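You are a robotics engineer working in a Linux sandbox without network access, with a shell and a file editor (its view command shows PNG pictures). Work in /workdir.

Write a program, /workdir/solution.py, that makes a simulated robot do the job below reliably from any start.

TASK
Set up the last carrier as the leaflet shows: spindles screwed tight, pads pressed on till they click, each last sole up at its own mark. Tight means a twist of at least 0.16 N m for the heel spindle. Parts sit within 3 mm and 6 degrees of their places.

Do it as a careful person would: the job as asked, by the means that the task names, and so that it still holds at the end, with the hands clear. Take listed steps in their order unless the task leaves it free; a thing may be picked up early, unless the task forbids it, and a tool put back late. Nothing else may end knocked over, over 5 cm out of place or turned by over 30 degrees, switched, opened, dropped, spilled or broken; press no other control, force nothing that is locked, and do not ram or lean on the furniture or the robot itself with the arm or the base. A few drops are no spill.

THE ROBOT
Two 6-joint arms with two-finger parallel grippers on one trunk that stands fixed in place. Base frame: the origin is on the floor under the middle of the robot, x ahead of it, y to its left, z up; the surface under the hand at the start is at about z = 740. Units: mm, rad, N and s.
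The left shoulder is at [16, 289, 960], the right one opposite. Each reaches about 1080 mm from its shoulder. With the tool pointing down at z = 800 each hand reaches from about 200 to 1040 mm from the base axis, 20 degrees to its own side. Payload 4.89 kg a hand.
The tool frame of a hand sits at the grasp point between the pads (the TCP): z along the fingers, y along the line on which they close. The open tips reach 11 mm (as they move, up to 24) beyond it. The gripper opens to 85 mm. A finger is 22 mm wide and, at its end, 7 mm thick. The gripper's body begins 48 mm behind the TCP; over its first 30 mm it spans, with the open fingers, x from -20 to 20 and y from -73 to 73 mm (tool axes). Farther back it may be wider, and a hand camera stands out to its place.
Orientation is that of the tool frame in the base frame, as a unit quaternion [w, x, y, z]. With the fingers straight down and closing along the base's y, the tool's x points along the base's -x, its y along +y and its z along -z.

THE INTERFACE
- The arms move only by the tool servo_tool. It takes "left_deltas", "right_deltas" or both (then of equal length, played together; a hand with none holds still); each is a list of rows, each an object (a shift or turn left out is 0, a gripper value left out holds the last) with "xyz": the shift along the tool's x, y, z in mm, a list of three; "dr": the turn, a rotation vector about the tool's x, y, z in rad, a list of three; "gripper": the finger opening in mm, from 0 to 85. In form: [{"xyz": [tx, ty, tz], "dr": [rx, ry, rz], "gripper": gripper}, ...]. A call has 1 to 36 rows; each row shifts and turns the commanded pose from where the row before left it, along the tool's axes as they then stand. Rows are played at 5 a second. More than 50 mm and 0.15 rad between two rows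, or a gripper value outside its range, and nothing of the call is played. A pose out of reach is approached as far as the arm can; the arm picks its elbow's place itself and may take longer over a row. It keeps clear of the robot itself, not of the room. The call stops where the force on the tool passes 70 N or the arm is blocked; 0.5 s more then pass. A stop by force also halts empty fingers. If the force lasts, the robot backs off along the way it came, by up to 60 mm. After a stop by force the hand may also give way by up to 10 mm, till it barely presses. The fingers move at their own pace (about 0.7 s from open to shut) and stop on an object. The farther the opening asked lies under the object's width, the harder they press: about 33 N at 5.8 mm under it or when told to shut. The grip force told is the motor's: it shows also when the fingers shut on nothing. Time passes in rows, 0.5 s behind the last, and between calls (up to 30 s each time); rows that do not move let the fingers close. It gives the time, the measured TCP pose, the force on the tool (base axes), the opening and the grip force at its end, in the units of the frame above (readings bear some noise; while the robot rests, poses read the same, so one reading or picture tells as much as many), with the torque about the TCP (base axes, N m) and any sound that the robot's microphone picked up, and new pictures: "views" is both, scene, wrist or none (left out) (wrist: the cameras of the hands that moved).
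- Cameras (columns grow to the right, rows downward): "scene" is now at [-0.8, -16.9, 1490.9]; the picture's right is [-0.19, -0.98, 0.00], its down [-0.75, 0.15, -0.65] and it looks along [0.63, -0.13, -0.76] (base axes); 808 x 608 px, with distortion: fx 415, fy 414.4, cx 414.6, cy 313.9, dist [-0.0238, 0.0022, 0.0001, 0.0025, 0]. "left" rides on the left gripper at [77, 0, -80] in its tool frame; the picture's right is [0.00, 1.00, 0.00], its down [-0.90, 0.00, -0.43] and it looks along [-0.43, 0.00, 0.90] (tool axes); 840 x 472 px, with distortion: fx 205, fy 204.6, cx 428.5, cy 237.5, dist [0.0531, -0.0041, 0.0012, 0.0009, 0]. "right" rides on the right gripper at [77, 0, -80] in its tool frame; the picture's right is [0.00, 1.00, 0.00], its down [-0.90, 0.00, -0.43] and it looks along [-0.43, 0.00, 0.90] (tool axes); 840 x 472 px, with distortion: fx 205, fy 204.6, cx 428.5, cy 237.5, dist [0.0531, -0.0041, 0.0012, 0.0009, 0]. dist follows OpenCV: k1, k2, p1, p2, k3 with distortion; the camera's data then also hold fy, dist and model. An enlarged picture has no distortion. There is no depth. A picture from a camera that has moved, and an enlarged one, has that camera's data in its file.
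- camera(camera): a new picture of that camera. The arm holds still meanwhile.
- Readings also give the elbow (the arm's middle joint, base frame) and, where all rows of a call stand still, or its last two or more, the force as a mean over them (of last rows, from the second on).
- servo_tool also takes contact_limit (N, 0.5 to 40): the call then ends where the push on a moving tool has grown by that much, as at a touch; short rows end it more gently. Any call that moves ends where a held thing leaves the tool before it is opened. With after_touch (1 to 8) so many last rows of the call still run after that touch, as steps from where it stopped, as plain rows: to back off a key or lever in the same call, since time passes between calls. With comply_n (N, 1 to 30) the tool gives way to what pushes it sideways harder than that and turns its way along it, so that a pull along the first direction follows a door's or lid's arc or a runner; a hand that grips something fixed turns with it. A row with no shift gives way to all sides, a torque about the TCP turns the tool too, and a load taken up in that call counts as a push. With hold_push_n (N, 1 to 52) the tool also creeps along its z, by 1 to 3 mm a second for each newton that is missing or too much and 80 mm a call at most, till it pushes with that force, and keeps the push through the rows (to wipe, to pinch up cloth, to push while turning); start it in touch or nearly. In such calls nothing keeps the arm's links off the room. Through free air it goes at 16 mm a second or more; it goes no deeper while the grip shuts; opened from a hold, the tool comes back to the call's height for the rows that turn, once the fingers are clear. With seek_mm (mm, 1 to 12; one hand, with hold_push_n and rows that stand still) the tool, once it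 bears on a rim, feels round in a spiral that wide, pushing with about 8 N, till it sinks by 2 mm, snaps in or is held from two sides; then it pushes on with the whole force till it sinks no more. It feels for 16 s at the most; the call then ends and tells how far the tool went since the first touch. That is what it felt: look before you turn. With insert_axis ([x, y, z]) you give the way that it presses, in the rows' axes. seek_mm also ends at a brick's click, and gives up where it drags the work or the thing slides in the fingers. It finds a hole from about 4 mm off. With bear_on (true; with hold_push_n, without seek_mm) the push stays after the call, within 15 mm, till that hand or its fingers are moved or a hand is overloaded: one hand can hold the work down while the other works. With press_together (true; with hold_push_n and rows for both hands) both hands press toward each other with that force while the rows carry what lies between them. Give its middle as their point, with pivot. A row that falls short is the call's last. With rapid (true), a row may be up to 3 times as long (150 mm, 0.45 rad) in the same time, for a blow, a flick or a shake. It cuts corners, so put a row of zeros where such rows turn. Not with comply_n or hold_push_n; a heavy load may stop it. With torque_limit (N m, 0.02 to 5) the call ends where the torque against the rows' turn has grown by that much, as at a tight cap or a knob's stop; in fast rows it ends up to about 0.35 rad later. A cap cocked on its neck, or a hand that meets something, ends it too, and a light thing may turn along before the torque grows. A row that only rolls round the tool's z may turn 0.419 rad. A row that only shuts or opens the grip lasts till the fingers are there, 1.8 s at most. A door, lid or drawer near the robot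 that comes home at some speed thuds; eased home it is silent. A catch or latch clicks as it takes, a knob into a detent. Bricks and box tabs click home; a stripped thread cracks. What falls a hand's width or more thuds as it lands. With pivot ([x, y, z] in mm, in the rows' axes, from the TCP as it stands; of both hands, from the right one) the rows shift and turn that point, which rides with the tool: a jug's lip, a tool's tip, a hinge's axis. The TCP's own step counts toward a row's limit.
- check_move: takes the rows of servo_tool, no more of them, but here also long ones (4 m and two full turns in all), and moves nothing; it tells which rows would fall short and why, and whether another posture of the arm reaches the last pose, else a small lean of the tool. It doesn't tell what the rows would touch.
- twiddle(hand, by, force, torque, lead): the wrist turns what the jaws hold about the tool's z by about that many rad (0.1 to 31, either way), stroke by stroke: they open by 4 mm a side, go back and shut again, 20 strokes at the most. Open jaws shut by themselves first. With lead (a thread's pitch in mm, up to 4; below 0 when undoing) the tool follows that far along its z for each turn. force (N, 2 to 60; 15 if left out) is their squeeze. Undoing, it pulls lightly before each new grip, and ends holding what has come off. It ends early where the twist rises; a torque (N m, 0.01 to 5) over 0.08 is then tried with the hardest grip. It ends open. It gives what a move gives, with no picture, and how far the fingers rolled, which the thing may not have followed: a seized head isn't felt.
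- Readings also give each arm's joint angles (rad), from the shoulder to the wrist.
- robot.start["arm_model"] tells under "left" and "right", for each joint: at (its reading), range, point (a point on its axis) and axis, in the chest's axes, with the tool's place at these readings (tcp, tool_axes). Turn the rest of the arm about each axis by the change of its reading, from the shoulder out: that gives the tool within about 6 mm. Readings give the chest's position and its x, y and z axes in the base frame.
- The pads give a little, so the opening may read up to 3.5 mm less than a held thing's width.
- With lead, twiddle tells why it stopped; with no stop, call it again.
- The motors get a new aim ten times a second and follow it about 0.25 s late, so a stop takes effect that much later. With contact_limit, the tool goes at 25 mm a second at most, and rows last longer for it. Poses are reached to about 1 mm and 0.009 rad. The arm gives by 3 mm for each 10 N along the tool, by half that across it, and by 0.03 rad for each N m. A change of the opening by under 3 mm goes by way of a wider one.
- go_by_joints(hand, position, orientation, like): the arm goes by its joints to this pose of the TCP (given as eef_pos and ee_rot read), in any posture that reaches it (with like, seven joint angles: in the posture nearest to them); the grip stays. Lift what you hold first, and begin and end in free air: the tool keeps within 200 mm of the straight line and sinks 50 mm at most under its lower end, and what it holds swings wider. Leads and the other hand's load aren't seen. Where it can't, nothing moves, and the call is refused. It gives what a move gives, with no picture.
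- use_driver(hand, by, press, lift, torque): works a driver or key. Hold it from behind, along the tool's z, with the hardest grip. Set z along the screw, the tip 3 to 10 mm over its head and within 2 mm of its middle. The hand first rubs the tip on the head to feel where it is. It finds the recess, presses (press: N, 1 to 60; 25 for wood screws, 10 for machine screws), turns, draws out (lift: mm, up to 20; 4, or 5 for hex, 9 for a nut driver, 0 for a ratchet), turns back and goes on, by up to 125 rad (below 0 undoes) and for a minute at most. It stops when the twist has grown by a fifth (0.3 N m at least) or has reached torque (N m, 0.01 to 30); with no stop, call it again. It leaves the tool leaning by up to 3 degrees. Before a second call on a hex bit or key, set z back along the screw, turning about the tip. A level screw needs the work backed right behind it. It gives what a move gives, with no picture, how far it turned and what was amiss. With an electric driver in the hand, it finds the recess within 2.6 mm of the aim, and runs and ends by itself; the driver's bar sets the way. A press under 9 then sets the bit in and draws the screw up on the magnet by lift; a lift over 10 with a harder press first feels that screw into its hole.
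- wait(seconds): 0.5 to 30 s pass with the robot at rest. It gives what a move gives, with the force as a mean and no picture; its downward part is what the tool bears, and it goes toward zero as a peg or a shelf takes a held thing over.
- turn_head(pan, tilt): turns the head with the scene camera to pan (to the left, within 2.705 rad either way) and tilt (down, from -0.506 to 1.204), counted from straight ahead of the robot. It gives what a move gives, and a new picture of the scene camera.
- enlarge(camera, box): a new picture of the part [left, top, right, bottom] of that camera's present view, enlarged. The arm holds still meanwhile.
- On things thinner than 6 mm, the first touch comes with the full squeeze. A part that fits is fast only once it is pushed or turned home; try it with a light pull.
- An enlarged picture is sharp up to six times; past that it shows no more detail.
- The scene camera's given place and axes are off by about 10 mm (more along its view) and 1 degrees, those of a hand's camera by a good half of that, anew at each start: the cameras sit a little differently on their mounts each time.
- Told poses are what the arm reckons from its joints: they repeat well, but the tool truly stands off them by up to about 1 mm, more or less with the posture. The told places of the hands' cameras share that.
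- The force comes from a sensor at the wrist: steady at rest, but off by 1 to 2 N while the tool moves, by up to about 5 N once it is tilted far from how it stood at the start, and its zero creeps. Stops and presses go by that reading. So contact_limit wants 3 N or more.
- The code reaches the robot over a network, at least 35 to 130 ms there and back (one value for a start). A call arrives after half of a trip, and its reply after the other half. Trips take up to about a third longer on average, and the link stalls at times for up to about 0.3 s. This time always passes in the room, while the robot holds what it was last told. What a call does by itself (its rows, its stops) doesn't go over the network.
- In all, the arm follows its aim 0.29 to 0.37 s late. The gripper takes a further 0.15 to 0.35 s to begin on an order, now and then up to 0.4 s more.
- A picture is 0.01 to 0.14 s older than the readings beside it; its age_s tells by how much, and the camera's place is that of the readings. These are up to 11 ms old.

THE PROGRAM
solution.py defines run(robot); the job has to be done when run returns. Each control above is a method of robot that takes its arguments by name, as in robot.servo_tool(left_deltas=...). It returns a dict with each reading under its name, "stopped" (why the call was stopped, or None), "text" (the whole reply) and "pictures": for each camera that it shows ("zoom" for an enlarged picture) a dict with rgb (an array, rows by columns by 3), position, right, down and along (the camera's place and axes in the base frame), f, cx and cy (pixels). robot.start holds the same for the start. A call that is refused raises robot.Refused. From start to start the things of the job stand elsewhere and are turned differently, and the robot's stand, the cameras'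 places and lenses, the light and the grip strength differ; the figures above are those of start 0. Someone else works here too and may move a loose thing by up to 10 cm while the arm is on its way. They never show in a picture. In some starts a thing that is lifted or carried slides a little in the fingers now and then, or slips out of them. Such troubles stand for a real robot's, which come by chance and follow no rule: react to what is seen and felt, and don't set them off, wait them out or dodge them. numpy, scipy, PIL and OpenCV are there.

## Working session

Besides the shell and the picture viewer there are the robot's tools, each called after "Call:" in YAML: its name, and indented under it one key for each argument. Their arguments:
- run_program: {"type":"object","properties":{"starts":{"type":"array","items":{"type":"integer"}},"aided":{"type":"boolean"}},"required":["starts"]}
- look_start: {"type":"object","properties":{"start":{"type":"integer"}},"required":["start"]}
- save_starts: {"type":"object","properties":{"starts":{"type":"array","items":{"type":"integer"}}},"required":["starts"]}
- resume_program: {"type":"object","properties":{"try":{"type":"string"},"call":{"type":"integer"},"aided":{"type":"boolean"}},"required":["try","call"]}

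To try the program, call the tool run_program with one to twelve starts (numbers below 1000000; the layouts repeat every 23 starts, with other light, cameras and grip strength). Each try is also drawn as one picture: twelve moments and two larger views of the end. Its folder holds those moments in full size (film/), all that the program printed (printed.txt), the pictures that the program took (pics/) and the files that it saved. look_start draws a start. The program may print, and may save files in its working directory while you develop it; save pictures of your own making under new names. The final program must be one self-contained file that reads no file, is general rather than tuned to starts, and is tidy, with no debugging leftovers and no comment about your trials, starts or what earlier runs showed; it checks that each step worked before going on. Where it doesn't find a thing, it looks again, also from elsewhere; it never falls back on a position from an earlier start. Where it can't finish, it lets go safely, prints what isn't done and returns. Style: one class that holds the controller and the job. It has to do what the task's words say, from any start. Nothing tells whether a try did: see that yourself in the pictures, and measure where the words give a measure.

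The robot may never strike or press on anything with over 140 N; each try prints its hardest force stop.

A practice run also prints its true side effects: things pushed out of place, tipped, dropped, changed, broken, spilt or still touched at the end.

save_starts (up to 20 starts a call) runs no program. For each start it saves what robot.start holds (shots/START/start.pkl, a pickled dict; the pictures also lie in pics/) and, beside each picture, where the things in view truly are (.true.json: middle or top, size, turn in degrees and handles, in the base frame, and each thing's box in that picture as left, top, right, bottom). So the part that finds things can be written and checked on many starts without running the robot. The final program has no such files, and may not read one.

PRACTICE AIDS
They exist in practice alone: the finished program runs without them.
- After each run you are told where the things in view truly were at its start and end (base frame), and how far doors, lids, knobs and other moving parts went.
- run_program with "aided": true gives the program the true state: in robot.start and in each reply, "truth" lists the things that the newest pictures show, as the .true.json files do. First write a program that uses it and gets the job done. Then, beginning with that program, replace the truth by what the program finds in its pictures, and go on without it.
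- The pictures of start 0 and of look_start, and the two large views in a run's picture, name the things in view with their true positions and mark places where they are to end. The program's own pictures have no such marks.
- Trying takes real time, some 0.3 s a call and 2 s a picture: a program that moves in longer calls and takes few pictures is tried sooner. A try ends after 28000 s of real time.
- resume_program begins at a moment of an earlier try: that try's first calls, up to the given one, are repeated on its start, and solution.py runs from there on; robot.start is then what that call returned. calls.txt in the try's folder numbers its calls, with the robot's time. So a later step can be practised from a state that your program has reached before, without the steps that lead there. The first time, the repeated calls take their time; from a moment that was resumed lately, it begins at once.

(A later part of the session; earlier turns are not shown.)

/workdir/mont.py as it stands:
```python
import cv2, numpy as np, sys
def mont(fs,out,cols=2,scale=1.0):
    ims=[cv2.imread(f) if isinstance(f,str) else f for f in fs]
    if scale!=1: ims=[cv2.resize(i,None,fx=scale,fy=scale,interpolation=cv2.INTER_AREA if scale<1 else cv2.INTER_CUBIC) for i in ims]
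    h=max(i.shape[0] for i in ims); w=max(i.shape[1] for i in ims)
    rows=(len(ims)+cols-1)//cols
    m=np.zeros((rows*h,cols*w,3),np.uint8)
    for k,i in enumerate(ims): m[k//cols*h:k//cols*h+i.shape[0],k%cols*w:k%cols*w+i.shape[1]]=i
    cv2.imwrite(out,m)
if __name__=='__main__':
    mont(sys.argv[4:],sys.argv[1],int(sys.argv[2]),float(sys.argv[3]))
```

```bash
cd /workdir; f(){ sed -E 's/(left|right) joints allow a turn[^]]*\]//g; s/stopped in row ([0-9]+) \([a-z ]+\): the force on the tool changed.*/TOUCH\1/; s/\{.contact_limit.: ([0-9]+)\}/cl\1/' $1 | grep -v "fit check_hold" | sed -n '/SAVED s(52/,$p' | cut -c1-230; }; f runs/013_start7/log.txt | grep -v "insert/move" | head -110; echo; f runs/013_start3/log.txt | sed -n '8,14p'
```

```text
  428.9 SAVED s(52,) at call 186
  441.1 187 pick/travel/move l 13  [ 440.84 -182.98  118.88] F [ 0.3 -0.6 -0.2] Mz -0.02 w 36.8 0.1 
  441.1 188 look left fetch/pick
  441.1   fit settle post 0.88 [ 440.36 -183.63    8.  ] moved [ 0.24 -0.72 -0.  ] [-0.  0. -0.]
  442.9 189 fetch/pick/move l 5  [ 440.14 -183.07   86.98] F [0.3 0.6 0.7] Mz 0.0 w 36.4 0.1 
  445.3 190 fetch/pick/feel l 8 cl7 [ 440.64 -183.68   57.08] F [ 0.5 -0.3 -0.1] Mz 0.0 w 36.4 0.0 
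  446.7 191 fetch/pick/move l 3  [ 440.54 -183.88   57.08] F [ 0.5 -0.1  0.6] Mz 0.0 w 36.8 0.0 
  448.2 192 pick/take/fingers l 2  [ 440.44 -183.78   57.18] F [-0.1  0.2  0.6] Mz 0.0 w 19.6 37.7 
  450.4 193 take/rise/move l 7  [ 440.44 -184.28   93.08] F [ 0.2 -0.  -1.8] Mz -0.03 w 19.6 37.9 
  456.0 194 line_up/travel/move l 23  [-156.52   58.41   94.88] F [-0.2  0.4 -1.2] Mz 0.0 w 19.6 37.4 
  456.0 195 look left set_post/line_up
  456.0   fit line_up hole 1.00 [-155.16   78.33    0.  ] moved [ 0.84 -0.17  0.  ] [-0. -0.  0.]
  457.7 196 set_post/line_up/move l 4  [-155.07   77.21   76.78] F [-0.1  0.1 -0.9] Mz -0.01 w 19.6 38.0 
  459.5 197 set_post/line_up/move l 5  [-155.57   77.91   63.78] F [-0.  -0.1 -0.9] Mz 0.0 w 19.6 37.9 
  463.4 199 set_post/insert/feel l 9 cl9 [-155.07   77.61   49.38] F [ 1.1 -1.5  6.3] Mz 0.02 w 19.6 37.6 
  465.9 200 set_post/let_go/fingers l 2  [-155.07   77.51   49.38] F [ 0.  -0.3  0.9] Mz 0.0 w 36.0 0.1 
  467.6 201 confirm/rise/move l 5  [-154.87   77.41  111.28] F [ 0.3 -0.5 -0. ] Mz -0.02 w 36.0 0.0 
  467.6 202 look left set_post/confirm
  467.6   fit confirm post 0.83 [-155.     79.34   -0.  ] moved [ 0.16  1.01 -0.  ] [-0.  0.  0.]
  467.6 SAVED p(-156,) at call 202
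  478.1 203 pick/travel/move l 18  [ 377.84 -184.71  118.58] F [ 0.4 -0.8  0. ] Mz -0.02 w 36.0 0.1 
  478.1 204 look left fetch/pick
  478.1   fit settle post 0.90 [ 380.54 -183.38    8.  ] moved [ 1.54 -0.47 -0.  ] [-0.  0. -0.]
  480.0 205 fetch/pick/move l 5  [ 380.34 -182.82   86.78] F [0.5 0.3 0.2] Mz 0.01 w 36.0 0.0 
  482.4 206 fetch/pick/feel l 8 cl7 [ 380.94 -183.22   57.38] F [ 0.1 -0.7  1. ] Mz -0.01 w 36.0 0.1 
  483.8 207 fetch/pick/move l 3  [ 381.04 -183.42   56.08] F [-0.1 -0.2  0.7] Mz 0.0 w 36.0 0.1 
  485.5 208 pick/take/fingers l 2  [ 381.04 -183.42   56.08] F [-0.1 -0.2  0.4] Mz -0.01 w 19.6 37.8 
  487.7 209 take/rise/move l 7  [ 380.34 -183.82   92.68] F [ 0.  -0.1 -2.2] Mz -0.03 w 19.6 37.5 
  491.6 210 line_up/travel/move l 15  [41.99 60.78 94.58] F [-0.2  0.7 -1.1] Mz 0.0 w 19.6 37.7 
  491.6 211 look left set_post/line_up
  491.6   fit line_up hole 1.00 [52.58 77.89  0.  ] moved [ 0.58 -0.61  0.  ] [-0.  0.  0.]
  493.7 212 set_post/line_up/move l 4  [52.74 78.56 77.78] F [ 0.2 -0.  -1.4] Mz 0.0 w 19.6 37.7 
  495.3 213 set_post/line_up/move l 4  [52.74 78.36 66.08] F [-0.5  0.3 -1.4] Mz -0.01 w 19.6 37.8 
  499.2 215 set_post/insert/feel l 9 cl9 [53.13 77.75 50.08] F [ 0.7 -1.3  5.2] Mz 0.01 w 19.6 37.0 
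  501.7 216 set_post/let_go/fingers l 2  [53.13 77.75 50.08] F [ 0.1 -0.2  0.4] Mz -0.01 w 36.0 0.0 
  503.4 217 confirm/rise/move l 5  [ 53.73  77.35 113.68] F [ 0.1 -0.6 -0.1] Mz -0.02 w 36.0 0.2 
  503.4 218 look left set_post/confirm
  503.4   fit confirm post 0.82 [53.36 78.61 -0.  ] moved [ 0.78  0.73 -0.  ] [-0.  0. -0.]
  503.4 SAVED p(52,) at call 218
  511.2 219 pick/travel/move l 12  [-160.39 -194.88  119.88] F [ 0.2 -0.3  0.2] Mz -0.04 w 43.9 0.1 
  511.2 220 look left fetch/pick
  511.2   fit settle pad 0.91 [-160.32 -195.    -12.  ] moved [-1.19  1.41 -0.  ] [-0. -0.  0.]
  513.3 221 fetch/pick/move l 6  [-161.79 -194.08   45.78] F [ 0.  -0.3  0. ] Mz 0.02 w 43.9 0.0 
  515.7 222 fetch/pick/feel l 8 cl7 [-162.29 -193.57   15.78] F [ 0.8 -0.3  0.3] Mz 0.0 w 43.6 0.0 
  517.0 223 fetch/pick/move l 3  [-162.29 -193.57   15.78] F [ 0.7 -0.2  0.4] Mz 0.0 w 43.9 0.1 
  518.8 224 pick/take/fingers l 2  [-161.99 -194.07   15.78] F [ 0.4 -0.1  0.1] Mz 0.0 w 30.0 37.8 
  520.8 225 take/rise/move l 6  [-162.09 -193.87   40.98] F [ 0.6 -0.3 -0.5] Mz -0.04 w 30.0 37.5 
  524.0 226 line_up/travel/move l 11  [-152.89   68.2   132.68] F [ 0.5  0.7 -0.2] Mz -0.02 w 30.0 38.2 
  524.0 227 look left set_pad/line_up
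  524.0   fit line_up post 0.79 [-155.21   79.02   -0.  ] moved [-0.21 -0.32 -0.  ] [-0.  0. -0.]
  525.8 228 set_pad/line_up/move l 3  [-155.45   83.01  120.18] F [0.4 0.2 0. ] Mz -0.01 w 30.0 37.8 
  527.4 229 set_pad/line_up/move l 4  [-155.05   83.51  108.78] F [0.1 0.3 0.4] Mz -0.02 w 30.0 37.6 
  531.0 231 set_pad/insert/feel l 7 cl14 [-154.75   83.61   98.28] F [ 0.7 -0.5 10.1] Mz 0.02 w 30.0 37.5 
  532.9 232 set_pad/let_go/fingers l 2  [-154.75   83.51   98.28] F [-0.1  0.6  0.4] Mz 0.0 w 43.6 0.1 
  534.3 233 press_pad/rise/move l 3  [-154.95   83.61  115.78] F [ 0.6  0.2 -0.3] Mz -0.04 w 43.9 0.0 
  535.7 234 set_pad/press_pad/move l 3  [-154.99   70.81  119.98] F [ 0.6  0.7 -0.1] Mz -0.03 w 5.5 0.1 
  537.0 235 set_pad/press_pad/move l 3  [-155.59   70.41  113.08] F [-0.4  0.4  0.3] Mz -0.01 w 5.5 0.1 
  541.4 236 set_pad/press_pad/feel l 14 cl40 [-155.28   72.01   87.78] F [0.6 0.6 5.4] Mz 0.02 w 7.9 28.7 
  542.4 237 set_pad/press_pad/feel l 1 cl40 [-155.58   71.81   87.88] F [1.2 1.2 8.5] Mz 0.0 w 7.9 28.1 
  543.5 238 set_pad/press_pad/feel l 2 cl40 [-155.38   71.41   87.68] F [ 1.3  1.9 12.3] Mz 0.0 w 7.9 28.7 
  543.5 FAILED the pad did not click
  545.1 239 run/rise/move l 4  [-155.09   70.21  122.78] F [ 0.3 -0.1 -1.6] Mz -0.03 w 7.9 28.7 
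  546.7 240 run/rise/move r 4  [1090.61 -103.25  402.16] F [ 0.9  0.7 -0.4] Mz 0.0 w 85.2 0.0 
  553.1 241 park/travel/move r 4  [1091.41 -105.55  358.16] F [ 1.3  0.8 -0.4] Mz 0.0 w 85.2 0.1 
  554.5 242 pick/travel/move l 3  [-155.46   78.81  149.38] F [ 0.1 -0.2 -0.5] Mz -0.02 w 44.4 0.0 
  554.5 243 look left fetch/pick
  554.5   fit settle pad 0.00 [-155.21   79.02  -12.  ] moved [0. 0. 0.] [0. 0. 0.]
  554.5   fit settle pad 0.00 [-155.21   83.7   -13.81] moved [0. 0. 0.] [0. 0. 0.]
  554.5   fit settle pad 0.00 [-159.26   81.36  -13.81] moved [0. 0. 0.] [0. 0. 0.]
  554.5   fit settle pad 0.00 [-159.26   76.68  -13.81] moved [0. 0. 0.] [0. 0. 0.]
  554.5   fit settle pad 0.00 [-155.21   74.35  -13.81] moved [0. 0. 0.] [0. 0. 0.]
  554.5   fit settle pad 0.00 [-151.16   76.68  -13.81] moved [0. 0. 0.] [0. 0. 0.]
  554.5   fit settle pad 0.00 [-151.16   81.36  -13.81] moved [0. 0. 0.] [0. 0. 0.]
  556.5 244 view_from_above/travel/move l 5  [-154.4    28.21  247.18] F [ 0.1 -0.7 -0.2] Mz -0.03 w 85.2 0.1 
  556.5 245 look left <genexpr>/view_from_above
  562.2 246 view_from_above/travel/move l 18  [-191.63   90.6   246.38] F [ 0.2 -0.2  0.2] Mz -0.02 w 85.2 0.0 
  562.2 247 look left <genexpr>/view_from_above
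  566.3 248 view_from_above/travel/move l 10  [-345.21  -14.59  305.88] F [-0.1  0.1 -0.2] Mz -0.02 w 85.2 0.0 
  566.3 249 look left bench_views/view_from_above
  568.9 250 view_from_above/travel/move l 8  [-119.45 -104.99  306.48] F [ 0.3 -0.  -0.4] Mz -0.01 w 85.2 0.0 
  568.9 251 look left bench_views/view_from_above
  571.4 252 view_from_above/travel/move l 8  [ 120.15 -104.72  305.88] F [ 0.7  0.1 -0.2] Mz -0.02 w 85.2 0.0 
  571.4 253 look left bench_views/view_from_above
  574.0 254 view_from_above/travel/move l 8  [345.59 -14.32 306.48] F [ 0.7 -0.1  0.1] Mz -0.01 w 85.2 0.1 
  574.0 255 look left bench_views/view_from_above
  583.5 256 view_from_above/travel/move l 22  [-411.37   38.59  302.98] F [-0.2  0.1 -0.1] Mz -0.01 w 85.2 0.1 
  583.5 257 look left bench_views/view_from_above
  585.9 258 view_from_above/travel/move l 7  [-329.42 -131.83  305.68] F [ 0.2 -0.5 -0.6] Mz -0.01 w 85.2 0.0 
  585.9 259 look left bench_views/view_from_above
  588.8 260 view_from_above/travel/move l 10  [-31.49 -42.62 306.78] F [ 0.7 -0.  -0.2] Mz -0.01 w 85.2 0.1 
  588.8 261 look left bench_views/view_from_above
  591.8 262 view_from_above/travel/move l 10  [ 269.28 -131.52  307.28] F [0.3 0.1 0.2] Mz 0.0 w 85.2 0.0 
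  591.8 263 look left bench_views/view_from_above
  594.1 264 view_from_above/travel/move l 7  [349.73  38.17 305.98] F [0.2 0.6 0.1] Mz -0.01 w 85.2 0.0 
  594.1 265 look left bench_views/view_from_above
  594.1 FAILED no way to grip the pad
  598.6 266 run/rise/move l 4  [349.53  38.17 346.18] F [-0.3 -0.2 -0.5] Mz -0.03 w 85.2 0.1 
  600.1 267 run/rise/move r 4  [1091.11 -105.45  398.26] F [ 1.1  0.4 -0.6] Mz 0.0 w 85.2 0.1 
  603.9 268 park/travel/move l 14  [-110.05 -105.51  359.98] F [-0.5 -0.5 -0.3] Mz -0.01 w 85.2 0.1 
  612.0 269 pick/travel/move r 36  [   3.61 -185.07  121.66] F [ 0.6 -0.1 -1.1] Mz 0.0 w 22.3 0.1 
  612.0 270 look right fetch/pick
  612.0   fit settle tag 0.91 [   1.2  -182.58    2.  ] moved [ 0.21  0.47 -0.  ] [ 0.   -0.   -0.02]
  613.0 271 fetch/pick/move r 6  [   3.31 -185.07  118.66] F [ 1.3  1.1 -0.3] Mz 0.04 w 22.3 0.1 right hand out of reach, approached as far as the arm can: row 1 (row 1: the arm would mee 
  613.0 FAILED the right arm did not get to its goal
  614.2 272 run/rise/move l 4  [-110.05 -105.51  383.68] F [-0.4  0.4 -0.6] Mz -0.03 w 85.2 0.1 left hand out of reach, approached as far as the arm can: row 2 (row 2: the arm would meet 

  457.2 193 pick/take/fingers l 2  [ 445.19 -180.01   55.38] F [-0.5 -1.5  1.4] Mz -0.05 w 19.8 42.7 
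  459.3 194 take/rise/move l 7  [ 444.98 -180.08   91.78] F [-0.5 -1.7 -0.2] Mz -0.06 w 19.8 42.8 
  465.0 195 line_up/travel/move l 22  [-155.68   73.34   92.18] F [-1.6 -1.7  2.9] Mz -0.14 w 7.6 0.0  heard: thud stopped in row 22 (left hand): the held thing left the tool; the commanded pose is now the
  465.0 FAILED the left arm was stopped: stopped in row 22 (left hand): the held thing left the tool; the commanded pose is now the measured one
  466.8 196 run/let_go/fingers l 2  [-155.68   73.34   92.18] F [-1.7 -2.2  3.1] Mz -0.13 w 36.5 0.1 
  468.3 197 run/rise/move l 4  [-155.9    73.27  132.58] F [-1.6 -1.6  2. ] Mz -0.16 w 36.5 0.1 
  469.9 198 run/rise/move r 4  [695.32  55.22 398.  ] F [ 0.3 -0.4  0.2] Mz -0.02 w 85.1 0.1 
```

```bash
cd /workdir; cat dev/e5.py dev/e6.py; cat dev/a10.py dev/a11.py; grep -n "would me" runs/013_start7/calls.txt | head -3; tail -c 1500 runs/013_start7/calls.txt; ls runs/013_start7 | grep -v view_ | head -30
```

```text
def exp_parts(d):
    P0, yaw = d.plate(); fwd = yaw + np.pi / 2
    park(d, 'left'); h = 'right'; P = calibrate(d, h, P0); lean = 0.6
    G = tool(apply(P, [440, -182.5, 818]), fwd, 0.0); G = tool(apply(P, [260, -182.5, 818]), fwd + 0.3, lean)
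    d.go(h, shifted(G, 110 * UP), grip=36); d.zoom(h, G[:3, 3], 200, 'post_hover'); d.go(h, shifted(G, 30 * UP), step=30); d.go(h, G, step=12)
    d.show(h, d.still(h, 1, grip=5), 'close')
    d.show(h, d.go(h, shifted(G, 20 * UP), shifted(G, 90 * UP), step=20), 'lift'); d.zoom(h, d.T(h)[:3, 3], 160, 'post_held')
    H = tool(apply(P, [52, 78.5, 810]), fwd + 1.2, lean)
    d.go(h, shifted(H, 100 * UP), shifted(H, 50 * UP)); d.look(h, 'post_over'); d.go(h, shifted(H, 15 * UP), step=15); print('H', H[:3, 3])
    down(d, h, H, 4, 10); d.zoom('scene', H[:3, 3], 200)
    d.show(h, d.go(h, shifted(d.T(h), -4 * UP), step=2), 'push')
    d.still(h, 1, grip=40); d.go(h, shifted(H, 90 * UP)); d.zoom(h, H[:3, 3], 200, 'post_set')
    pad = min(d.things('toe pad'), key=lambda t: t['centre'][1]); c = apply(P @ inv(P0), pad['centre'])
    G = tool([c[0], c[1], c[2] - 8 + 26], fwd + np.pi / 2)
    d.go(h, shifted(G, 130 * UP), grip=42); d.zoom(h, c, 200, 'pad_hover'); d.go(h, shifted(G, 30 * UP), step=30); d.go(h, G, step=12)
    d.show(h, d.still(h, 1, grip=15), 'close')
    d.show(h, d.go(h, shifted(G, 130 * UP), step=30), 'lift'); d.zoom(h, d.T(h)[:3, 3], 160, 'pad_held')
    d.zoom('scene', d.T(h)[:3, 3], 200)
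    H = tool(apply(P, [52, 78.5, 824 + 26]), fwd + np.pi / 2)
    d.go(h, shifted(H, 60 * UP)); d.zoom(h, H[:3, 3] - 20 * UP, 160, 'pad_over'); d.go(h, shifted(H, 12 * UP), step=15); print('H', H[:3, 3])
    down(d, h, H, 4, 5)
    for i in range(7): d.show(h, d.go(h, shifted(d.T(h), -2 * UP), step=2), 'push')
    d.show(h, d.go(h, shifted(d.T(h), 30 * UP), step=6), 'pull'); d.zoom('scene', H[:3, 3], 200)
def exp_last(d):
    P0, yaw = d.plate(); fwd = yaw + np.pi / 2
    park(d, 'right'); PL = calibrate(d, 'left', P0); park(d, 'left'); h = 'right'; P = calibrate(d, h, P0)
    G = tool(apply(P, [300, 25, 795]), fwd + 0.1)
    d.go(h, shifted(G, 130 * UP), grip=80); d.show(h, d.go(h, shifted(G, 60 * UP), step=30), 'tare'); down(d, h, G, 0)
    d.show(h, d.still(h, 1, grip=20), 'close'); d.zoom('scene', G[:3, 3], 400)
    d.show(h, d.go(h, shifted(G, 20 * UP), shifted(G, 60 * UP), step=10), 'lift'); d.show(h, d.still(h, 4), 'held'); d.zoom('scene', G[:3, 3], 400); d.look(h, 'last_held')
    d.go(h, shifted(G, 200 * UP), step=30); c = np.array([520, -60, 1080.])
    d.go('left', d.aim(c, 330, -1.2, 1.2))
    n = 0
    for y, lean, roll in ((0, 0, 0), (-0.8, 0, 0), (-1.57, 0, 0), (-2.3, 0, 0), (-1.57, 0, 0), (0, 0, 0), (0.8, 0, 0), (1.57, 0, 0), (2.3, 0, 0), (2.8, 0, 0), (1.57, 0, 0), (0, 0, 0), (0, 0, 1.2), (0.8, 0, 1.2), (1.57, 0, 1.2), (2.4, 0, 1.2), (0.8, 0, 1.2), (-0.8, 0, 1.2), (-1.57, 0, 1.2)):
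        T = tool(c, y, lean); T[:3, :3] = rot([roll, 0, 0]) @ T[:3, :3]
        d.show(h, d.go(h, T), 'pose'); d.zoom('left', c, 560, 'model'); n += 1
        if n % 3 == 1: d.zoom(h, d.T(h)[:3, 3], 400, 'inhand')
def exp_drag(d):
    P0, yaw = d.plate(); fwd = yaw + np.pi / 2; h = 'left'; P = calibrate(d, h, P0)
    tip = apply(P, [-308, -62, 812]); G = tool([0, 0, 0], fwd + 0.45, 0.8); G = shifted(G, tip - apply(G, [-11, 0, 24])); print(ik(h, G), ik(h, shifted(G, 60 * UP)))
    d.go(h, shifted(G, 70 * UP), grip=22); d.go(h, shifted(G, 20 * UP), step=20); print('G', G[:3, 3]); down(d, h, G, 20, 4); d.zoom('scene', tip, 400)
    d.show(h, d.go(h, shifted(d.T(h), -4 * UP), step=2), 'press')
    for i in range(4): d.show(h, d.go(h, shifted(d.T(h), P[:3, :3] @ [3, -11, 0]), step=6), 'drag')
    d.zoom('scene', tip, 400); d.go(h, shifted(d.T(h), 60 * UP)); d.zoom('scene', tip, 400)
    park(d, h)
    G = tool(apply(P, [0, -182.5, 800]), fwd + np.pi / 2); G = tool(apply(P, [0, -182.5, 803]), fwd - np.pi / 2)
    d.go(h, shifted(G, 100 * UP), grip=24); d.zoom(h, G[:3, 3], 200, 'tag_hover'); d.go(h, shifted(G, 30 * UP), step=30); d.go(h, G, step=12)
    d.show(h, d.still(h, 1, grip=0), 'close'); d.show(h, d.go(h, shifted(G, 60 * UP), step=15), 'lift'); d.zoom(h, d.T(h)[:3, 3], 160, 'tag_held')
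    H = tool(apply(P, [0, -99.5, 803 + 12]), fwd - np.pi / 2)
    d.go(h, shifted(H, 48 * UP)); d.zoom(h, H[:3, 3] - 30 * UP, 160, 'tag_over'); d.go(h, shifted(H, 20 * UP), step=15); print('H', H[:3, 3]); down(d, h, H, 6, 8)
    d.still(h, 1, grip=24); d.go(h, shifted(H, 80 * UP)); d.zoom('scene', H[:3, 3], 200)
def exp_screw(d):
    P0, yaw = d.plate(); fwd = yaw + np.pi / 2; park(d, 'right'); h = 'left'; P = calibrate(d, h, P0)
    servo = lambda rows, **kw: d.take(d.robot.servo_tool(left_deltas=rows, **kw))
    G = tool(apply(P, [-260, -182.5, 799]), fwd + np.pi / 2)
    d.go(h, shifted(G, 110 * UP), grip=42); d.zoom(h, G[:3, 3], 200, 'spindle_hover'); d.go(h, shifted(G, 30 * UP), step=30); d.go(h, G, step=12)
    d.still(h, 1, grip=15); H = tool(apply(P, [-52, -52.5, 801]), fwd + np.pi / 2)
    d.go(h, shifted(G, 90 * UP), shifted(H, 90 * UP), shifted(H, 40 * UP)); d.zoom(h, H[:3, 3], 160, 'spindle_over'); d.go(h, shifted(H, 4 * UP), step=15); print('H', H[:3, 3]); down(d, h, H, 6, 5)
    d.show(h, servo([Z] + [{'dr': [0, 0, 0.4]}] * 10 + [Z], hold_push_n=4), 'first')
    lead = 1.5 * 0.41 / 2 / np.pi
    for k in range(9):
        servo([{'gripper': 36}] + [{'dr': [0, 0, -0.41], 'xyz': [0, 0, -0.1 if k == 0 else 0]}] * 14 + [{'gripper': 24.5}])
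        r = d.show(h, servo([{'dr': [0, 0, 0.41], 'xyz': [0, 0, lead]}] * 14, torque_limit=0.1), 'turn')
        if r['stopped']: break
    d.show(h, servo([Z] * 3), 'rest')
    d.show(h, servo([{'gripper': 36}] + [{'dr': [0, 0, -0.3]}] * 4 + [{'gripper': 15}, Z, Z]), 'regrip')
    for k in range(14): r = d.show(h, servo([{'dr': [0, 0, 0.015 if k < 7 else 0.06]}, Z]), 'more')
def run(robot):
    import time; t = time.time()
    d = Dev(robot); x = robot.start['left_eef_pos'][0]
    {588: exp_parts, 579: exp_last, 514: exp_drag, 535: exp_screw}[int(x)](d)
    print('wall', time.time() - t)
def lying(t, side):
    a = np.radians(t['yaw']); x = unit([np.cos(a), np.sin(a), np.tan(np.radians(6.4))])
    z0 = unit(np.cross(UP, x)) * side; n = np.cross(x, z0) * side; a = np.arcsin(-0.208 / n[2]); z = z0 * np.cos(a) + n * np.sin(a)
    return pose(np.array([x, np.cross(z, x), z]).T, t['centre'])
def pitch(t):
    zz = abs(np.cos(np.radians(t['tilt']))); H = t['foot_top_z'][1] - t['foot_top_z'][0] - 100 * zz
    s = np.linspace(0, np.sqrt(1 - zz * zz) * 0.93, 500); return np.degrees(np.arcsin(s[np.abs(t['size'][0] * s + t['size'][1] * np.sqrt(1 - zz * zz - s * s) - H).argmin()]))
def run(robot):
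    d = Dev(robot); P0, yaw = d.plate(); h = 'right'; park(d, 'left'); k = int(robot.start['left_eef_pos'][0])
    grips = {588: [(-4, -13, 24, 0), (3, -15, 24, 0), (10, -19, 20, 0), (25, -23, 12, 0)], 579: [(-4, -13, 24, 0), (-4, -13, 24, 0.7), (3, -15, 24, 0.7), (20, -22, 15, 0.7)],
             514: [(-8, -11, 20, 0), (0, -14, 30, 0), (3, -15, 15, 0), (10, -19, 20, 0.7)], 535: [(0, -14, 24, 0), (0, -14, 24, 0.5), (-8, -11, 24, 0.5), (6, -17, 24, 0.5)]}[k]
    name = 'right-foot blue'
    d.go(h, tool(apply(P0, [290, 0, 930]), yaw + np.pi / 2))
    for x0, z0, beta, lean in grips:
        d.look(h); t = d.things(name)[0]; L = lying(t, 1); b = np.radians(beta)
        y = L[:3, :3] @ [np.sin(b), 0, np.cos(b)]; z = L[:3, 1] * -np.sign(L[2, 1]); f = np.cross(y, z); f *= np.sign(f @ L[:3, 0])
        z, f = z * np.cos(lean) + f * np.sin(lean), f * np.cos(lean) - z * np.sin(lean)
        if lean > 0.3: f = -f
        G = pose(np.array([-f, np.cross(z, -f), z]).T, apply(L, [x0, 2, z0]) - 4 * z)
        q = ik(h, G)
        if abs(q[5]) > 3.0: G = G @ pose(rot([0, 0, np.pi]))
        q0 = ik(h, d.T(h)); q = ik(h, G); ways = [tool(apply(P0, [290, 0, 930]), yaw + np.pi / 2)]
        ways += [G @ pose(rot([0, 0, -q[5] * s]), [0, 0, -110]) for s in (1, 0.5, 0)]
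        d.go(h, *ways, grip=85); d.go(h, G, step=20, contact_limit=10)
        r = d.still(h, 3, grip=20); w0 = r[h + '_opening']
        r = d.go(h, shifted(G, 20 * UP), shifted(G, 110 * UP), step=15); d.still(h, 5); d.zoom('scene', G[:3, 3] + 80 * UP, 450); t = d.things(name)[0]
        print('grip', x0, beta, lean, 'w', w0, d.r[h + '_opening'], d.r[h + '_gripper_force'], 'pitch', round(pitch(t)), 'tilt', t['tilt'], 'c0', apply(inv(G), L[:3, 3]).round(), 'c', apply(inv(d.T(h)), t['centre']).round(), r['stopped'])
        d.go(h, shifted(G, 2 * UP), step=15); d.still(h, 2, grip=85); d.go(h, *ways[::-1])
from fitlast import *
A,T,P=pickle.load(open('lastmodel.pkl','rb'))
V=[(p,C,T[2]) for p,C,m in pickle.load(open('lastviews.pkl','rb'))]
M,P=pickle.load(open('lastmasks.pkl','rb')); S=[s for s in load('005')+load('004') if s['tag']=='lasts']
V+=[(s['pic'],m[3],T[0]) for s,m in zip(S,M)]+[(s['pic'],m[3],T[1]) for s,m in zip(S,M)]
ims=[]
for i,(p,C,L) in enumerate(V):
    e=apply(inv(L),C[:3,3])-[-70,0,50]
    if unit(e)[2]>0.3:
        im=bgr(rectify(p,C,L,49.5,[-95,-25,-45,25],8)); im=(255*(im/255.)**0.6).astype(np.uint8)
        for k in range(0,400,40): cv2.line(im,(k,0),(k,399),(0,255,0) if k==200 else (90,90,90),1); cv2.line(im,(0,k),(399,k),(0,255,0) if k==200 else (90,90,90),1)
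        cv2.putText(im,f'{i} {np.round(unit(e),2)}',(5,15),0,0.5,(0,255,255),1); ims.append(im)
mont(ims,'../pics/m1.png',5,0.9)
N=mesh(A); X=N.reshape(-1,3)
# centre of mass
vol=0;c=np.zeros(3)
for i in range(len(N)):
    m=cv2.moments(N[i,:,1:].astype(np.float32)); dx=np.gradient(XD)[i]; vol+=m['m00']*dx; c+=dx*np.array([XD[i]*m['m00'],m['m10'],m['m01']])
print(vol/1000,c/vol)
from fitlast import *
import itertools
A,T,P=pickle.load(open('lastmodel.pkl','rb')); N=mesh(A)
from scipy.ndimage import zoom
N=np.concatenate([N,N[:,:1]],1); sole=np.linspace(N[:,-2],N[:,-1],10,axis=1); top=np.linspace(N[:,12],N[:,13],5,axis=1)
N=np.concatenate([N[:,:12],top,N[:,14:-2],sole[:,:-1]],1); N=zoom(N,(2.5,1,1),order=1); N[...,1]*=-1   # left last
nr=np.cross(np.gradient(N,axis=0),np.roll(N,-1,1)-np.roll(N,1,1)); nr/=np.linalg.norm(nr,axis=-1,keepdims=True); X=N.reshape(-1,3); nr=nr.reshape(-1,3)
if nr[X[:,2].argmax(),2]<0: nr=-nr
COM=np.array([-15.2,-1.4,-12.9])
def ext(w): return 11+np.sqrt(57**2-max(0,w/2-5)**2)-43
def grip(x0,z0,dep,lam,beta,gam,L):
    up=np.sign(L[2,1]); z=np.array([0,-up,0.]); R=np.array([[1,0,0],np.cross(z,[1,0,0]),z]).T   # tool x toward toe
    R=rot([0,0,up*lam])@R; R=R@rot([gam,0,0]); R=R@rot([0,0,-np.sign(R[2,1])*beta])
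    return pose(R,np.array([x0,0,z0])+dep*R[:,2])
def contact(G):
    Y=apply(inv(G),X); n=nr@G[:3,:3]; e=ext(85)
    m=(np.abs(Y[:,0])<13)&(Y[:,2]<e+2)&(Y[:,2]>e-75)
    if m.sum()<5: return None
    free=85-(Y[m,1].max()-Y[m,1].min()); w=75
    for i in range(2):
        e=ext(w); m=np.flatnonzero((np.abs(Y[:,0])<11)&(Y[:,2]<e)&(Y[:,2]>e-50)); a=m[Y[m,1].argmax()]; b=m[Y[m,1].argmin()]; w=Y[a,1]-Y[b,1]
    u=unit(Y[a]-Y[b]); c=apply(inv(G),COM); off=np.cross(c-Y[b],u)
    return dict(free=free,w=w,wedge=np.degrees(np.arccos(-n[a]@n[b])),a=X[a].round(),b=X[b].round(),mid=(Y[a,1]+Y[b,1])/2,za=Y[a,2]-e,zb=Y[b,2]-e)
if __name__=='__main__':
    P=pose(rot([0,0,np.radians(-135)]),[832,-68,0])
    for name,c in (('yellow',[-280,4.5,779.4]),('blue',[-410,4.5,779.4])):
        L=lying(P,c,82,side=-1); print(name,L[:3,:3].round(2).tolist())
        for lam in (0,0.15,0.3,0.45,0.6,0.75,0.9,1.05):
            best=[]
            for x0,dep,beta,gam in itertools.product((-12,-8,-4,0,4,10,16),(-24,-18,-12,-6,0,6),(0.2,0.3,0.42,0.55),(-0.3,-0.15,0,0.15,0.3)):
                G=grip(x0,-13-0.4*(x0+4),dep,lam,beta,gam,L); q=ik('left',L@G)
                if q is None or q[2]<0.15 or abs(q[5])>3.03: continue
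                k=contact(G)
                if k and k['free']>3: best.append((k['wedge'],x0,dep,beta,gam,q[2],q[5],k))
            best.sort(key=lambda t:t[0]); print(lam,len(best))
            for b in best[:2]: print('    ',np.round(b[:7],2),{k:np.round(v).tolist() for k,v in b[7].items()})
ervo_tool
206 482.4 s servo_tool
207 483.8 s servo_tool
208 485.5 s servo_tool
209 487.7 s servo_tool
210 491.6 s servo_tool
211 491.7 s enlarge
212 493.7 s servo_tool
213 495.3 s servo_tool
214 496.7 s servo_tool
215 499.2 s servo_tool
216 501.7 s servo_tool
217 503.4 s servo_tool
218 503.5 s enlarge
219 511.2 s servo_tool
220 511.3 s enlarge
221 513.3 s servo_tool
222 515.7 s servo_tool
223 517.0 s servo_tool
224 518.8 s servo_tool
225 520.8 s servo_tool
226 524.0 s servo_tool
227 524.1 s enlarge
228 525.8 s servo_tool
229 527.4 s servo_tool
230 528.8 s servo_tool
231 531.0 s servo_tool
232 532.9 s servo_tool
233 534.3 s servo_tool
234 535.7 s servo_tool
235 537.0 s servo_tool
236 541.4 s servo_tool
237 542.4 s servo_tool
238 543.5 s servo_tool
239 545.1 s servo_tool
240 546.7 s servo_tool
241 553.1 s servo_tool
242 554.5 s servo_tool
243 554.5 s enlarge
244 556.5 s servo_tool
245 556.6 s enlarge
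246 562.2 s servo_tool
247 562.3 s enlarge
248 566.3 s servo_tool
249 566.4 s enlarge
250 568.9 s servo_tool
251 569.0 s enlarge
252 571.4 s servo_tool
253 571.5 s enlarge
254 574.0 s servo_tool
255 574.0 s enlarge
256 583.5 s servo_tool
257 583.6 s enlarge
258 585.9 s servo_tool
259 586.0 s enlarge
260 588.8 s servo_tool
261 588.9 s enlarge
262 591.8 s servo_tool
263 591.9 s enlarge
264 594.1 s servo_tool
265 594.2 s enlarge
266 598.6 s servo_tool
267 600.1 s servo_tool
268 603.9 s servo_tool
269 612.0 s servo_tool
270 612.0 s enlarge
271 613.0 s servo_tool
272 614.2 s servo_tool
calls.txt
film
film.png
fits.pkl
log.txt
pics
printed.txt
solution.py
state_p(-156,).pkl
state_p(52,).pkl
state_s(-156,).pkl
state_s(52,).pkl
state_survey.pkl
```

```bash
cd /workdir; for r in runs/009_start8 runs/010_start8; do echo $r; head -40 $r/printed.txt | cut -c1-200; done; for r in runs/011_* runs/012_*; do echo $r; grep -h grip $r/printed.txt | cut -c1-200; done; grep -h "grip" runs/010_*/printed.txt | cut -c1-200
```

```text
runs/009_start8
cal left 23 [-4.53 -5.06 -4.25] [-5.63  3.05 -4.42] [-0.41  1.17  0.39] 0.21747153758527035 0.09948027949410687
H [690.75   5.36 801.39]
go left err [-0.13  0.63 -4.81] [ 0.32  4.46 -0.49] F [0.2, 0.5, -1.5] stopped in row 4 (left hand): the force on the tool changed by as much as was asked; the commanded pose now lies on the row's lin
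-- down t 28.2 p [690.4, 5.9, 800.2] F [0.2, 0.5, -1.5] M [-0.09, -0.01, 0.0] w 28.1 22.2 q6 1.187 stopped in row 4 (left hand): the force on the tool changed by as much as was asked; the commanded po
-- first t 31.6 p [690.2, 5.7, 799.4] F [-0.2, 0.2, 3.8] M [0.21, -0.03, 0.0] w 28.1 21.2 q6 -2.81
-- turn t 40.5 p [690.2, 5.6, 798.4] F [0.9, 0.0, 0.8] M [0.01, 0.11, 0.02] w 27.5 8.7 q6 -2.81
-- turn t 49.0 p [690.5, 5.5, 797.0] F [0.2, -0.7, 0.5] M [0.14, 0.01, -0.01] w 28.1 7.1 q6 -2.81
-- turn t 58.2 p [690.5, 5.8, 795.5] F [1.0, -0.3, 0.2] M [0.16, 0.09, -0.02] w 28.1 8.5 q6 -2.81
-- turn t 66.5 p [690.4, 5.6, 794.0] F [-0.6, 0.1, 0.4] M [-0.01, -0.05, 0.03] w 27.5 8.8 q6 -2.812
-- turn t 75.4 p [690.3, 5.6, 792.4] F [1.0, 0.1, 0.7] M [0.03, 0.08, 0.0] w 28.1 8.1 q6 -2.81
-- turn t 83.8 p [690.3, 5.5, 791.6] F [0.8, -1.5, 1.1] M [-0.13, -0.06, -0.11] w 27.5 8.5 q6 -1.963 stopped in row 14 (left hand): the torque grew by the amount asked; the commanded pose is now the m
-- rest t 85.0 p [690.3, 5.5, 791.6] F [-0.09, 0.63, 0.64] M [-0.03, -0.02, -0.13] w 27.5 8.4 q6 -1.96
-- regrip t 88.5 p [690.4, 5.5, 791.7] F [-0.3, -0.03, 0.66] M [0.02, -0.11, 0.06] w 27.5 21.8 q6 -0.75
-- more t 89.5 p [690.4, 5.5, 791.7] F [-0.3, -0.1, 0.4] M [0.0, -0.05, 0.2] w 27.5 21.5 q6 -0.763
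-- more t 90.5 p [690.4, 5.5, 791.7] F [0.6, 0.1, -0.3] M [-0.02, 0.09, 0.17] w 27.5 21.8 q6 -0.777
-- more t 91.6 p [690.4, 5.6, 791.7] F [0.1, 0.1, 0.2] M [-0.04, 0.02, 0.21] w 27.5 22.5 q6 -0.792
-- more t 92.6 p [690.4, 5.6, 791.7] F [0.0, -0.2, 1.0] M [0.01, 0.0, 0.25] w 27.5 21.6 q6 -0.81
-- more t 93.7 p [690.4, 5.6, 791.7] F [0.0, -0.3, 0.5] M [0.02, -0.01, 0.25] w 27.5 22.3 q6 -0.82
-- more t 94.7 p [690.4, 5.6, 791.7] F [0.2, -0.3, 0.2] M [0.02, 0.04, 0.29] w 27.5 21.8 q6 -0.841
-- more t 95.8 p [690.4, 5.6, 791.7] F [-0.1, -0.4, 0.1] M [0.05, 0.0, 0.29] w 27.5 21.5 q6 -0.85
-- more t 96.8 p [690.4, 5.6, 791.7] F [0.6, 0.3, 0.8] M [-0.04, 0.08, 0.27] w 27.5 22.2 q6 -0.908
-- more t 97.8 p [690.4, 5.6, 791.7] F [-0.4, -0.4, 0.4] M [0.03, -0.05, 0.3] w 27.5 22.6 q6 -0.972
-- more t 98.9 p [690.4, 5.6, 791.7] F [0.7, 0.2, 1.1] M [-0.04, 0.11, 0.41] w 27.5 21.8 q6 -1.026
-- more t 99.9 p [690.4, 5.7, 791.7] F [-0.5, -0.1, 0.5] M [0.03, -0.04, 0.33] w 28.1 21.7 q6 -1.091
-- more t 101.0 p [690.4, 5.7, 791.7] F [0.5, 0.6, 0.6] M [-0.07, 0.09, 0.29] w 28.1 22.0 q6 -1.15
-- more t 102.0 p [690.4, 5.7, 791.6] F [0.2, 0.2, -0.3] M [-0.04, 0.04, 0.26] w 28.1 21.8 q6 -1.213
-- more t 103.1 p [690.4, 5.8, 791.7] F [0.5, 0.1, 0.5] M [0.0, 0.08, 0.19] w 27.5 21.3 q6 -1.276
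wall 145.83302664756775
runs/010_start8
grip 0 24 0 w 66.4 66.4 21.2 pitch 6 tilt 102 c0 [ 6. 13.  2.] c [ 6. 14.  2.] None
go right err [  0.19   0.6  -47.64] [-4.76 -4.25  0.53] F [0.4, 0.8, 1.3] stopped in row 4 (right hand): the force on the tool changed by as much as was asked; the commanded pose now lies on the row's
go right err [-56.36 -18.06  34.89] [-41.35  -6.15   3.7 ] F [-5.6, 5.2, 8.9] stopped in row 4 (right hand): the force on the tool passed its limit at 76 N (the readings are from after the stop); the 
grip 0 24 0.5 w 52.9 54.3 2.5 pitch 6 tilt 102 c0 [ -4. -13.  -0.] c [ -4. -30.  56.] stopped in row 4 (right hand): the force on the tool passed its limit at 76 N (the readings are from after the sto
go right err [ 12.68   1.54 -43.32] [-29.73  -3.24  -4.33] F [-5.5, 8.8, 14.6] stopped in row 5 (right hand): the force on the tool passed its limit at 80 N (the readings are from after the stop); the
go right err [-2.9  -1.96  5.8 ] [-3.7   1.53 -7.67] F [0.2, 0.1, 0.2] None
go right err [  0.73   0.18 -48.08] [-3.52  0.88 -2.3 ] F [0.0, 1.5, 0.8] stopped in row 4 (right hand): the force on the tool changed by as much as was asked; the commanded pose now lies on the row's
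go right err [-49.26 -16.66  32.6 ] [-29.99  18.23 -10.86] F [-12.6, -1.2, 19.7] stopped in row 4 (right hand): the force on the tool passed its limit at 84 N (the readings are from after the stop); t
grip -8 24 0.5 w 50.5 55.6 0.2 pitch 7 tilt 101 c0 [  3. -13.   4.] c [  5. -32.  60.] stopped in row 4 (right hand): the force on the tool passed its limit at 84 N (the readings are from after the st
go right err [ 17.87  -1.18 -40.89] [-22.77   9.3  -11.13] F [-1.3, 6.9, 12.4] stopped in row 6 (right hand): the force on the tool passed its limit at 70 N (the readings are from after the stop); the
go right err [-1.13 -1.89  4.1 ] [-3.38 -2.93 -8.42] F [0.3, 0.0, 0.0] None
go right err [ 1.4  -0.05 -2.77] [-3.94 -2.93 -6.73] F [-2.8, 2.7, 4.6] None
go right err [-50.35 -16.5   63.05] [14.76 10.27 12.65] F [1.3, -0.2, 25.3] stopped in row 3 (right hand): the held thing left the tool; the commanded pose is now the measured one
grip 6 24 0.5 w 73.2 59.7 21.1 pitch 6 tilt 103 c0 [-10. -13.  -4.] c [-28. -14.  18.] stopped in row 3 (right hand): the held thing left the tool; the commanded pose is now the measured one
go right err [ 6.52  0.45 -5.39] [-24.75 -14.7  -25.69] F [4.5, -6.3, 50.6] None
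go right err [ 5.8 -5.  19.7] [-13.65 -22.49   9.41] F [-0.2, 0.1, 0.2] None
runs/011_start0
runs/011_start3
runs/011_start7
runs/011_start9
runs/012_start0
runs/012_start33
runs/012_start7
runs/012_start9
grip -4 24 0 w 69.8 69.1 30.2 pitch 6 tilt 102 c0 [ 2. 14.  2.] c [ 3. 14.  2.] None
grip 3 24 0 w 64.1 64.1 31.8 pitch 7 tilt 102 c0 [ 9. 12.  2.] c [10. 15.  2.] None
grip 10 20 0 w 59.8 59.8 32.8 pitch 5 tilt 102 c0 [16. 14.  2.] c [15. 16.  2.] None
grip 25 12 0 w 56.5 55.4 32.9 pitch 5 tilt 105 c0 [29. 17.  2.] c [30. 17.  3.] None
grip -8 20 0 w 75.6 65.0 41.0 pitch 25 tilt 111 c0 [-4. 13.  2.] c [11. 16.  8.] None
grip 0 30 0 w 67.3 65.0 41.7 pitch 6 tilt 102 c0 [ 7. 12.  2.] c [ 9. 16.  3.] None
grip 3 15 0 w 65.4 60.8 37.3 pitch 21 tilt 109 c0 [ 7. 14.  2.] c [17. 16.  5.] None
grip 10 20 0.7 w 69.2 47.5 42.7 pitch 4 tilt 106 c0 [-11. -14.  -8.] c [-36. -18.  21.] stopped in row 4 (right hand): the held thing left the tool; the commanded pose is now the measured one
grip -4 24 0 w 69.2 62.4 23.3 pitch 25 tilt 112 c0 [ 2. 14.  2.] c [15. 16.  9.] None
grip -4 24 0.7 w 22.8 22.4 0.7 pitch 7 tilt 102 c0 [  0. -14.   1.] c [ -4. -14.  70.] stopped in row 3 (right hand): the force on the tool passed its limit at 70 N (the readings are from after the st
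grip 3 24 0.7 w 22.8 22.8 0.1 pitch 6 tilt 102 c0 [ -5. -12.  -3.] c [ -7. -12.  69.] stopped in row 3 (right hand): the force on the tool passed its limit at 70 N (the readings are from after the sto
grip 20 15 0.7 w 66.8 50.4 23.8 pitch 5 tilt 105 c0 [-18. -16. -14.] c [-41. -18.   9.] stopped in row 4 (right hand): the held thing left the tool; the commanded pose is now the measured one
grip 0 24 0 w 66.4 66.4 21.2 pitch 6 tilt 102 c0 [ 6. 13.  2.] c [ 6. 14.  2.] None
grip 0 24 0.5 w 52.9 54.3 2.5 pitch 6 tilt 102 c0 [ -4. -13.  -0.] c [ -4. -30.  56.] stopped in row 4 (right hand): the force on the tool passed its limit at 76 N (the readings are from after the sto
grip -8 24 0.5 w 50.5 55.6 0.2 pitch 7 tilt 101 c0 [  3. -13.   4.] c [  5. -32.  60.] stopped in row 4 (right hand): the force on the tool passed its limit at 84 N (the readings are from after the st
grip 6 24 0.5 w 73.2 59.7 21.1 pitch 6 tilt 103 c0 [-10. -13.  -4.] c [-28. -14.  18.] stopped in row 3 (right hand): the held thing left the tool; the commanded pose is now the measured one
```

```bash
cd /workdir; ls shots/7/pics shots/3/pics; python3 mont.py pics/m1.png 2 0.9 shots/7/pics/000_scene.png shots/3/pics/000_scene.png shots/2/pics/000_scene.png shots/0/pics/000_scene.png
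```

```text
shots/3/pics:
000_left.json
000_left.png
000_left.true.json
000_right.json
000_right.png
000_right.true.json
000_scene.json
000_scene.png
000_scene.true.json

shots/7/pics:
000_left.json
000_left.png
000_left.true.json
000_right.json
000_right.png
000_right.true.json
000_scene.json
000_scene.png
000_scene.true.json
```

View /workdir/pics/m1.png

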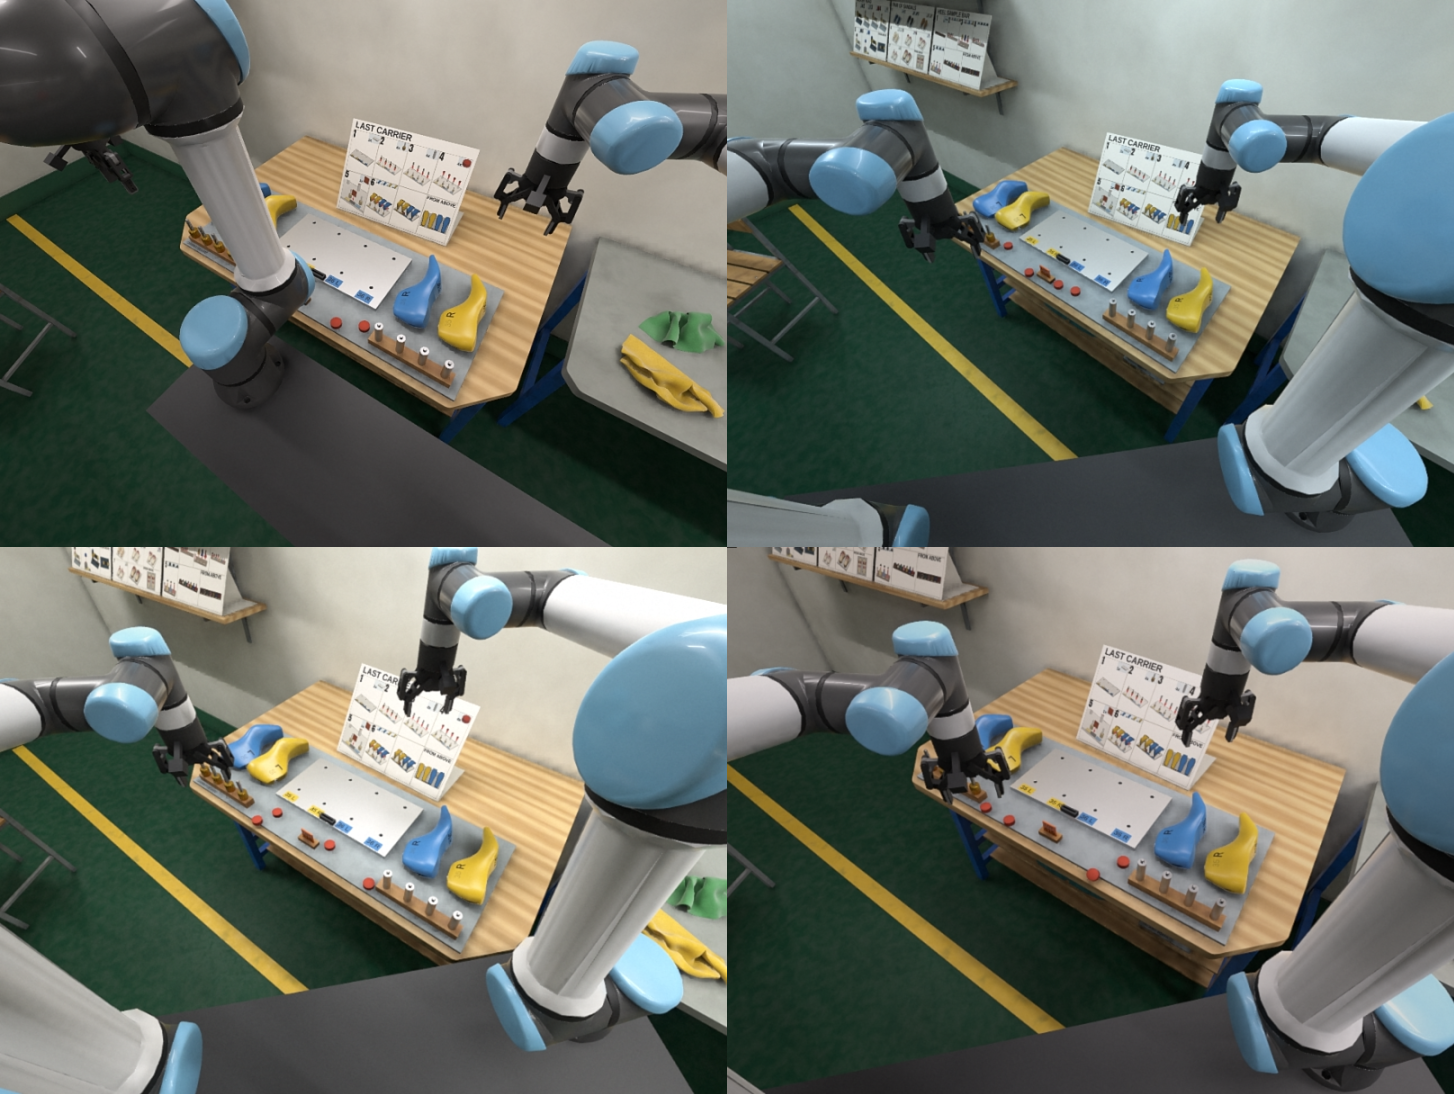

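```bash
cd /workdir; grep -l drag runs/*/printed.txt; grep -h -B4 -A3 drag runs/009_*/printed.txt | cut -c1-220 | head -30; grep -h -E "push|pull" runs/009_*/printed.txt | cut -c1-200
```

```text
runs/009_start3/printed.txt
-- down t 17.4 p [981.8, 199.9, 827.3] F [-1.5, 2.2, 4.3] M [-0.13, 0.16, -0.15] w 21.7 0.0 q6 -0.213 stopped in row 8 (left hand): the force on the tool changed by as much as was asked; the commanded pose now lies on th
go left err [-2.65 -0.02 -2.72] [-0.8  -6.22  0.69] F [-2.1, 1.9, 10.0] None
-- press t 19.0 p [981.7, 199.9, 827.1] F [-2.28, 2.08, 10.02] M [-0.04, 0.09, -0.11] w 21.7 0.3 q6 -0.215
go left err [ 2.45 -0.36  3.08] [ 2.62  5.91 -1.46] F [-0.9, 2.6, 2.4] None
-- drag t 20.5 p [972.2, 205.1, 823.2] F [-1.34, 2.56, 2.62] M [-0.2, 0.1, -0.22] w 21.7 0.1 q6 -0.218
-- drag t 22.1 p [962.4, 211.4, 823.6] F [-0.95, 2.62, 3.6] M [-0.17, 0.22, -0.25] w 21.7 0.1 q6 -0.223
-- drag t 23.6 p [952.8, 217.6, 823.4] F [-1.45, 2.53, 2.77] M [-0.22, 0.1, -0.24] w 21.7 0.0 q6 -0.23
-- drag t 25.2 p [943.5, 222.7, 823.4] F [-0.52, 2.83, 3.39] M [-0.18, 0.14, -0.22] w 21.7 0.1 q6 -0.234
go left err [-1.1   0.4  -2.79] [-2.61  1.08  5.82] F [0.2, 0.5, 1.4] None
-- close t 42.0 p [702.0, 59.9, 804.2] F [0.14, 0.69, 0.69] M [-0.06, 0.04, 0.02] w 4.2 38.8 q6 -2.03
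-- lift t 43.9 p [703.1, 59.8, 863.5] F [-0.15, 0.78, 0.01] M [0.02, 0.0, 0.01] w 4.2 38.7 q6 -2.028
-- push t 32.0 p [710.4, -160.9, 812.2] F [-0.89, 3.3, 6.35] M [0.09, -0.32, -0.13] w 19.4 32.5 q6 -0.236
-- push t 51.8 p [709.5, -161.3, 859.9] F [-0.03, -0.44, 4.58] M [-0.01, -0.02, 0.0] w 29.9 32.2 q6 -0.6
-- push t 53.1 p [709.8, -161.2, 859.9] F [-1.69, -0.48, 8.71] M [0.01, 0.0, 0.01] w 29.9 32.9 q6 -0.6
-- push t 54.4 p [709.6, -161.1, 859.8] F [-1.23, -1.31, 12.37] M [0.03, -0.03, 0.0] w 29.9 32.2 q6 -0.599
-- push t 55.6 p [710.2, -161.0, 859.4] F [-0.6, -0.9, 15.08] M [-0.04, 0.0, 0.01] w 29.9 32.5 q6 -0.593
-- push t 56.9 p [710.4, -160.9, 858.2] F [-0.39, 1.65, 16.14] M [-0.01, -0.04, -0.01] w 29.9 33.1 q6 -0.595
-- push t 58.1 p [710.2, -161.2, 853.9] F [-0.26, 1.61, 13.51] M [0.16, -0.09, 0.01] w 29.9 32.9 q6 -0.595
-- push t 59.4 p [710.0, -161.3, 853.5] F [-0.83, 1.38, 15.91] M [0.1, -0.09, 0.01] w 29.9 32.5 q6 -0.595
-- pull t 61.5 p [709.4, -161.1, 875.8] F [-0.36, 0.21, -0.38] M [-0.03, -0.03, -0.01] w 29.9 33.2 q6 -0.595
```

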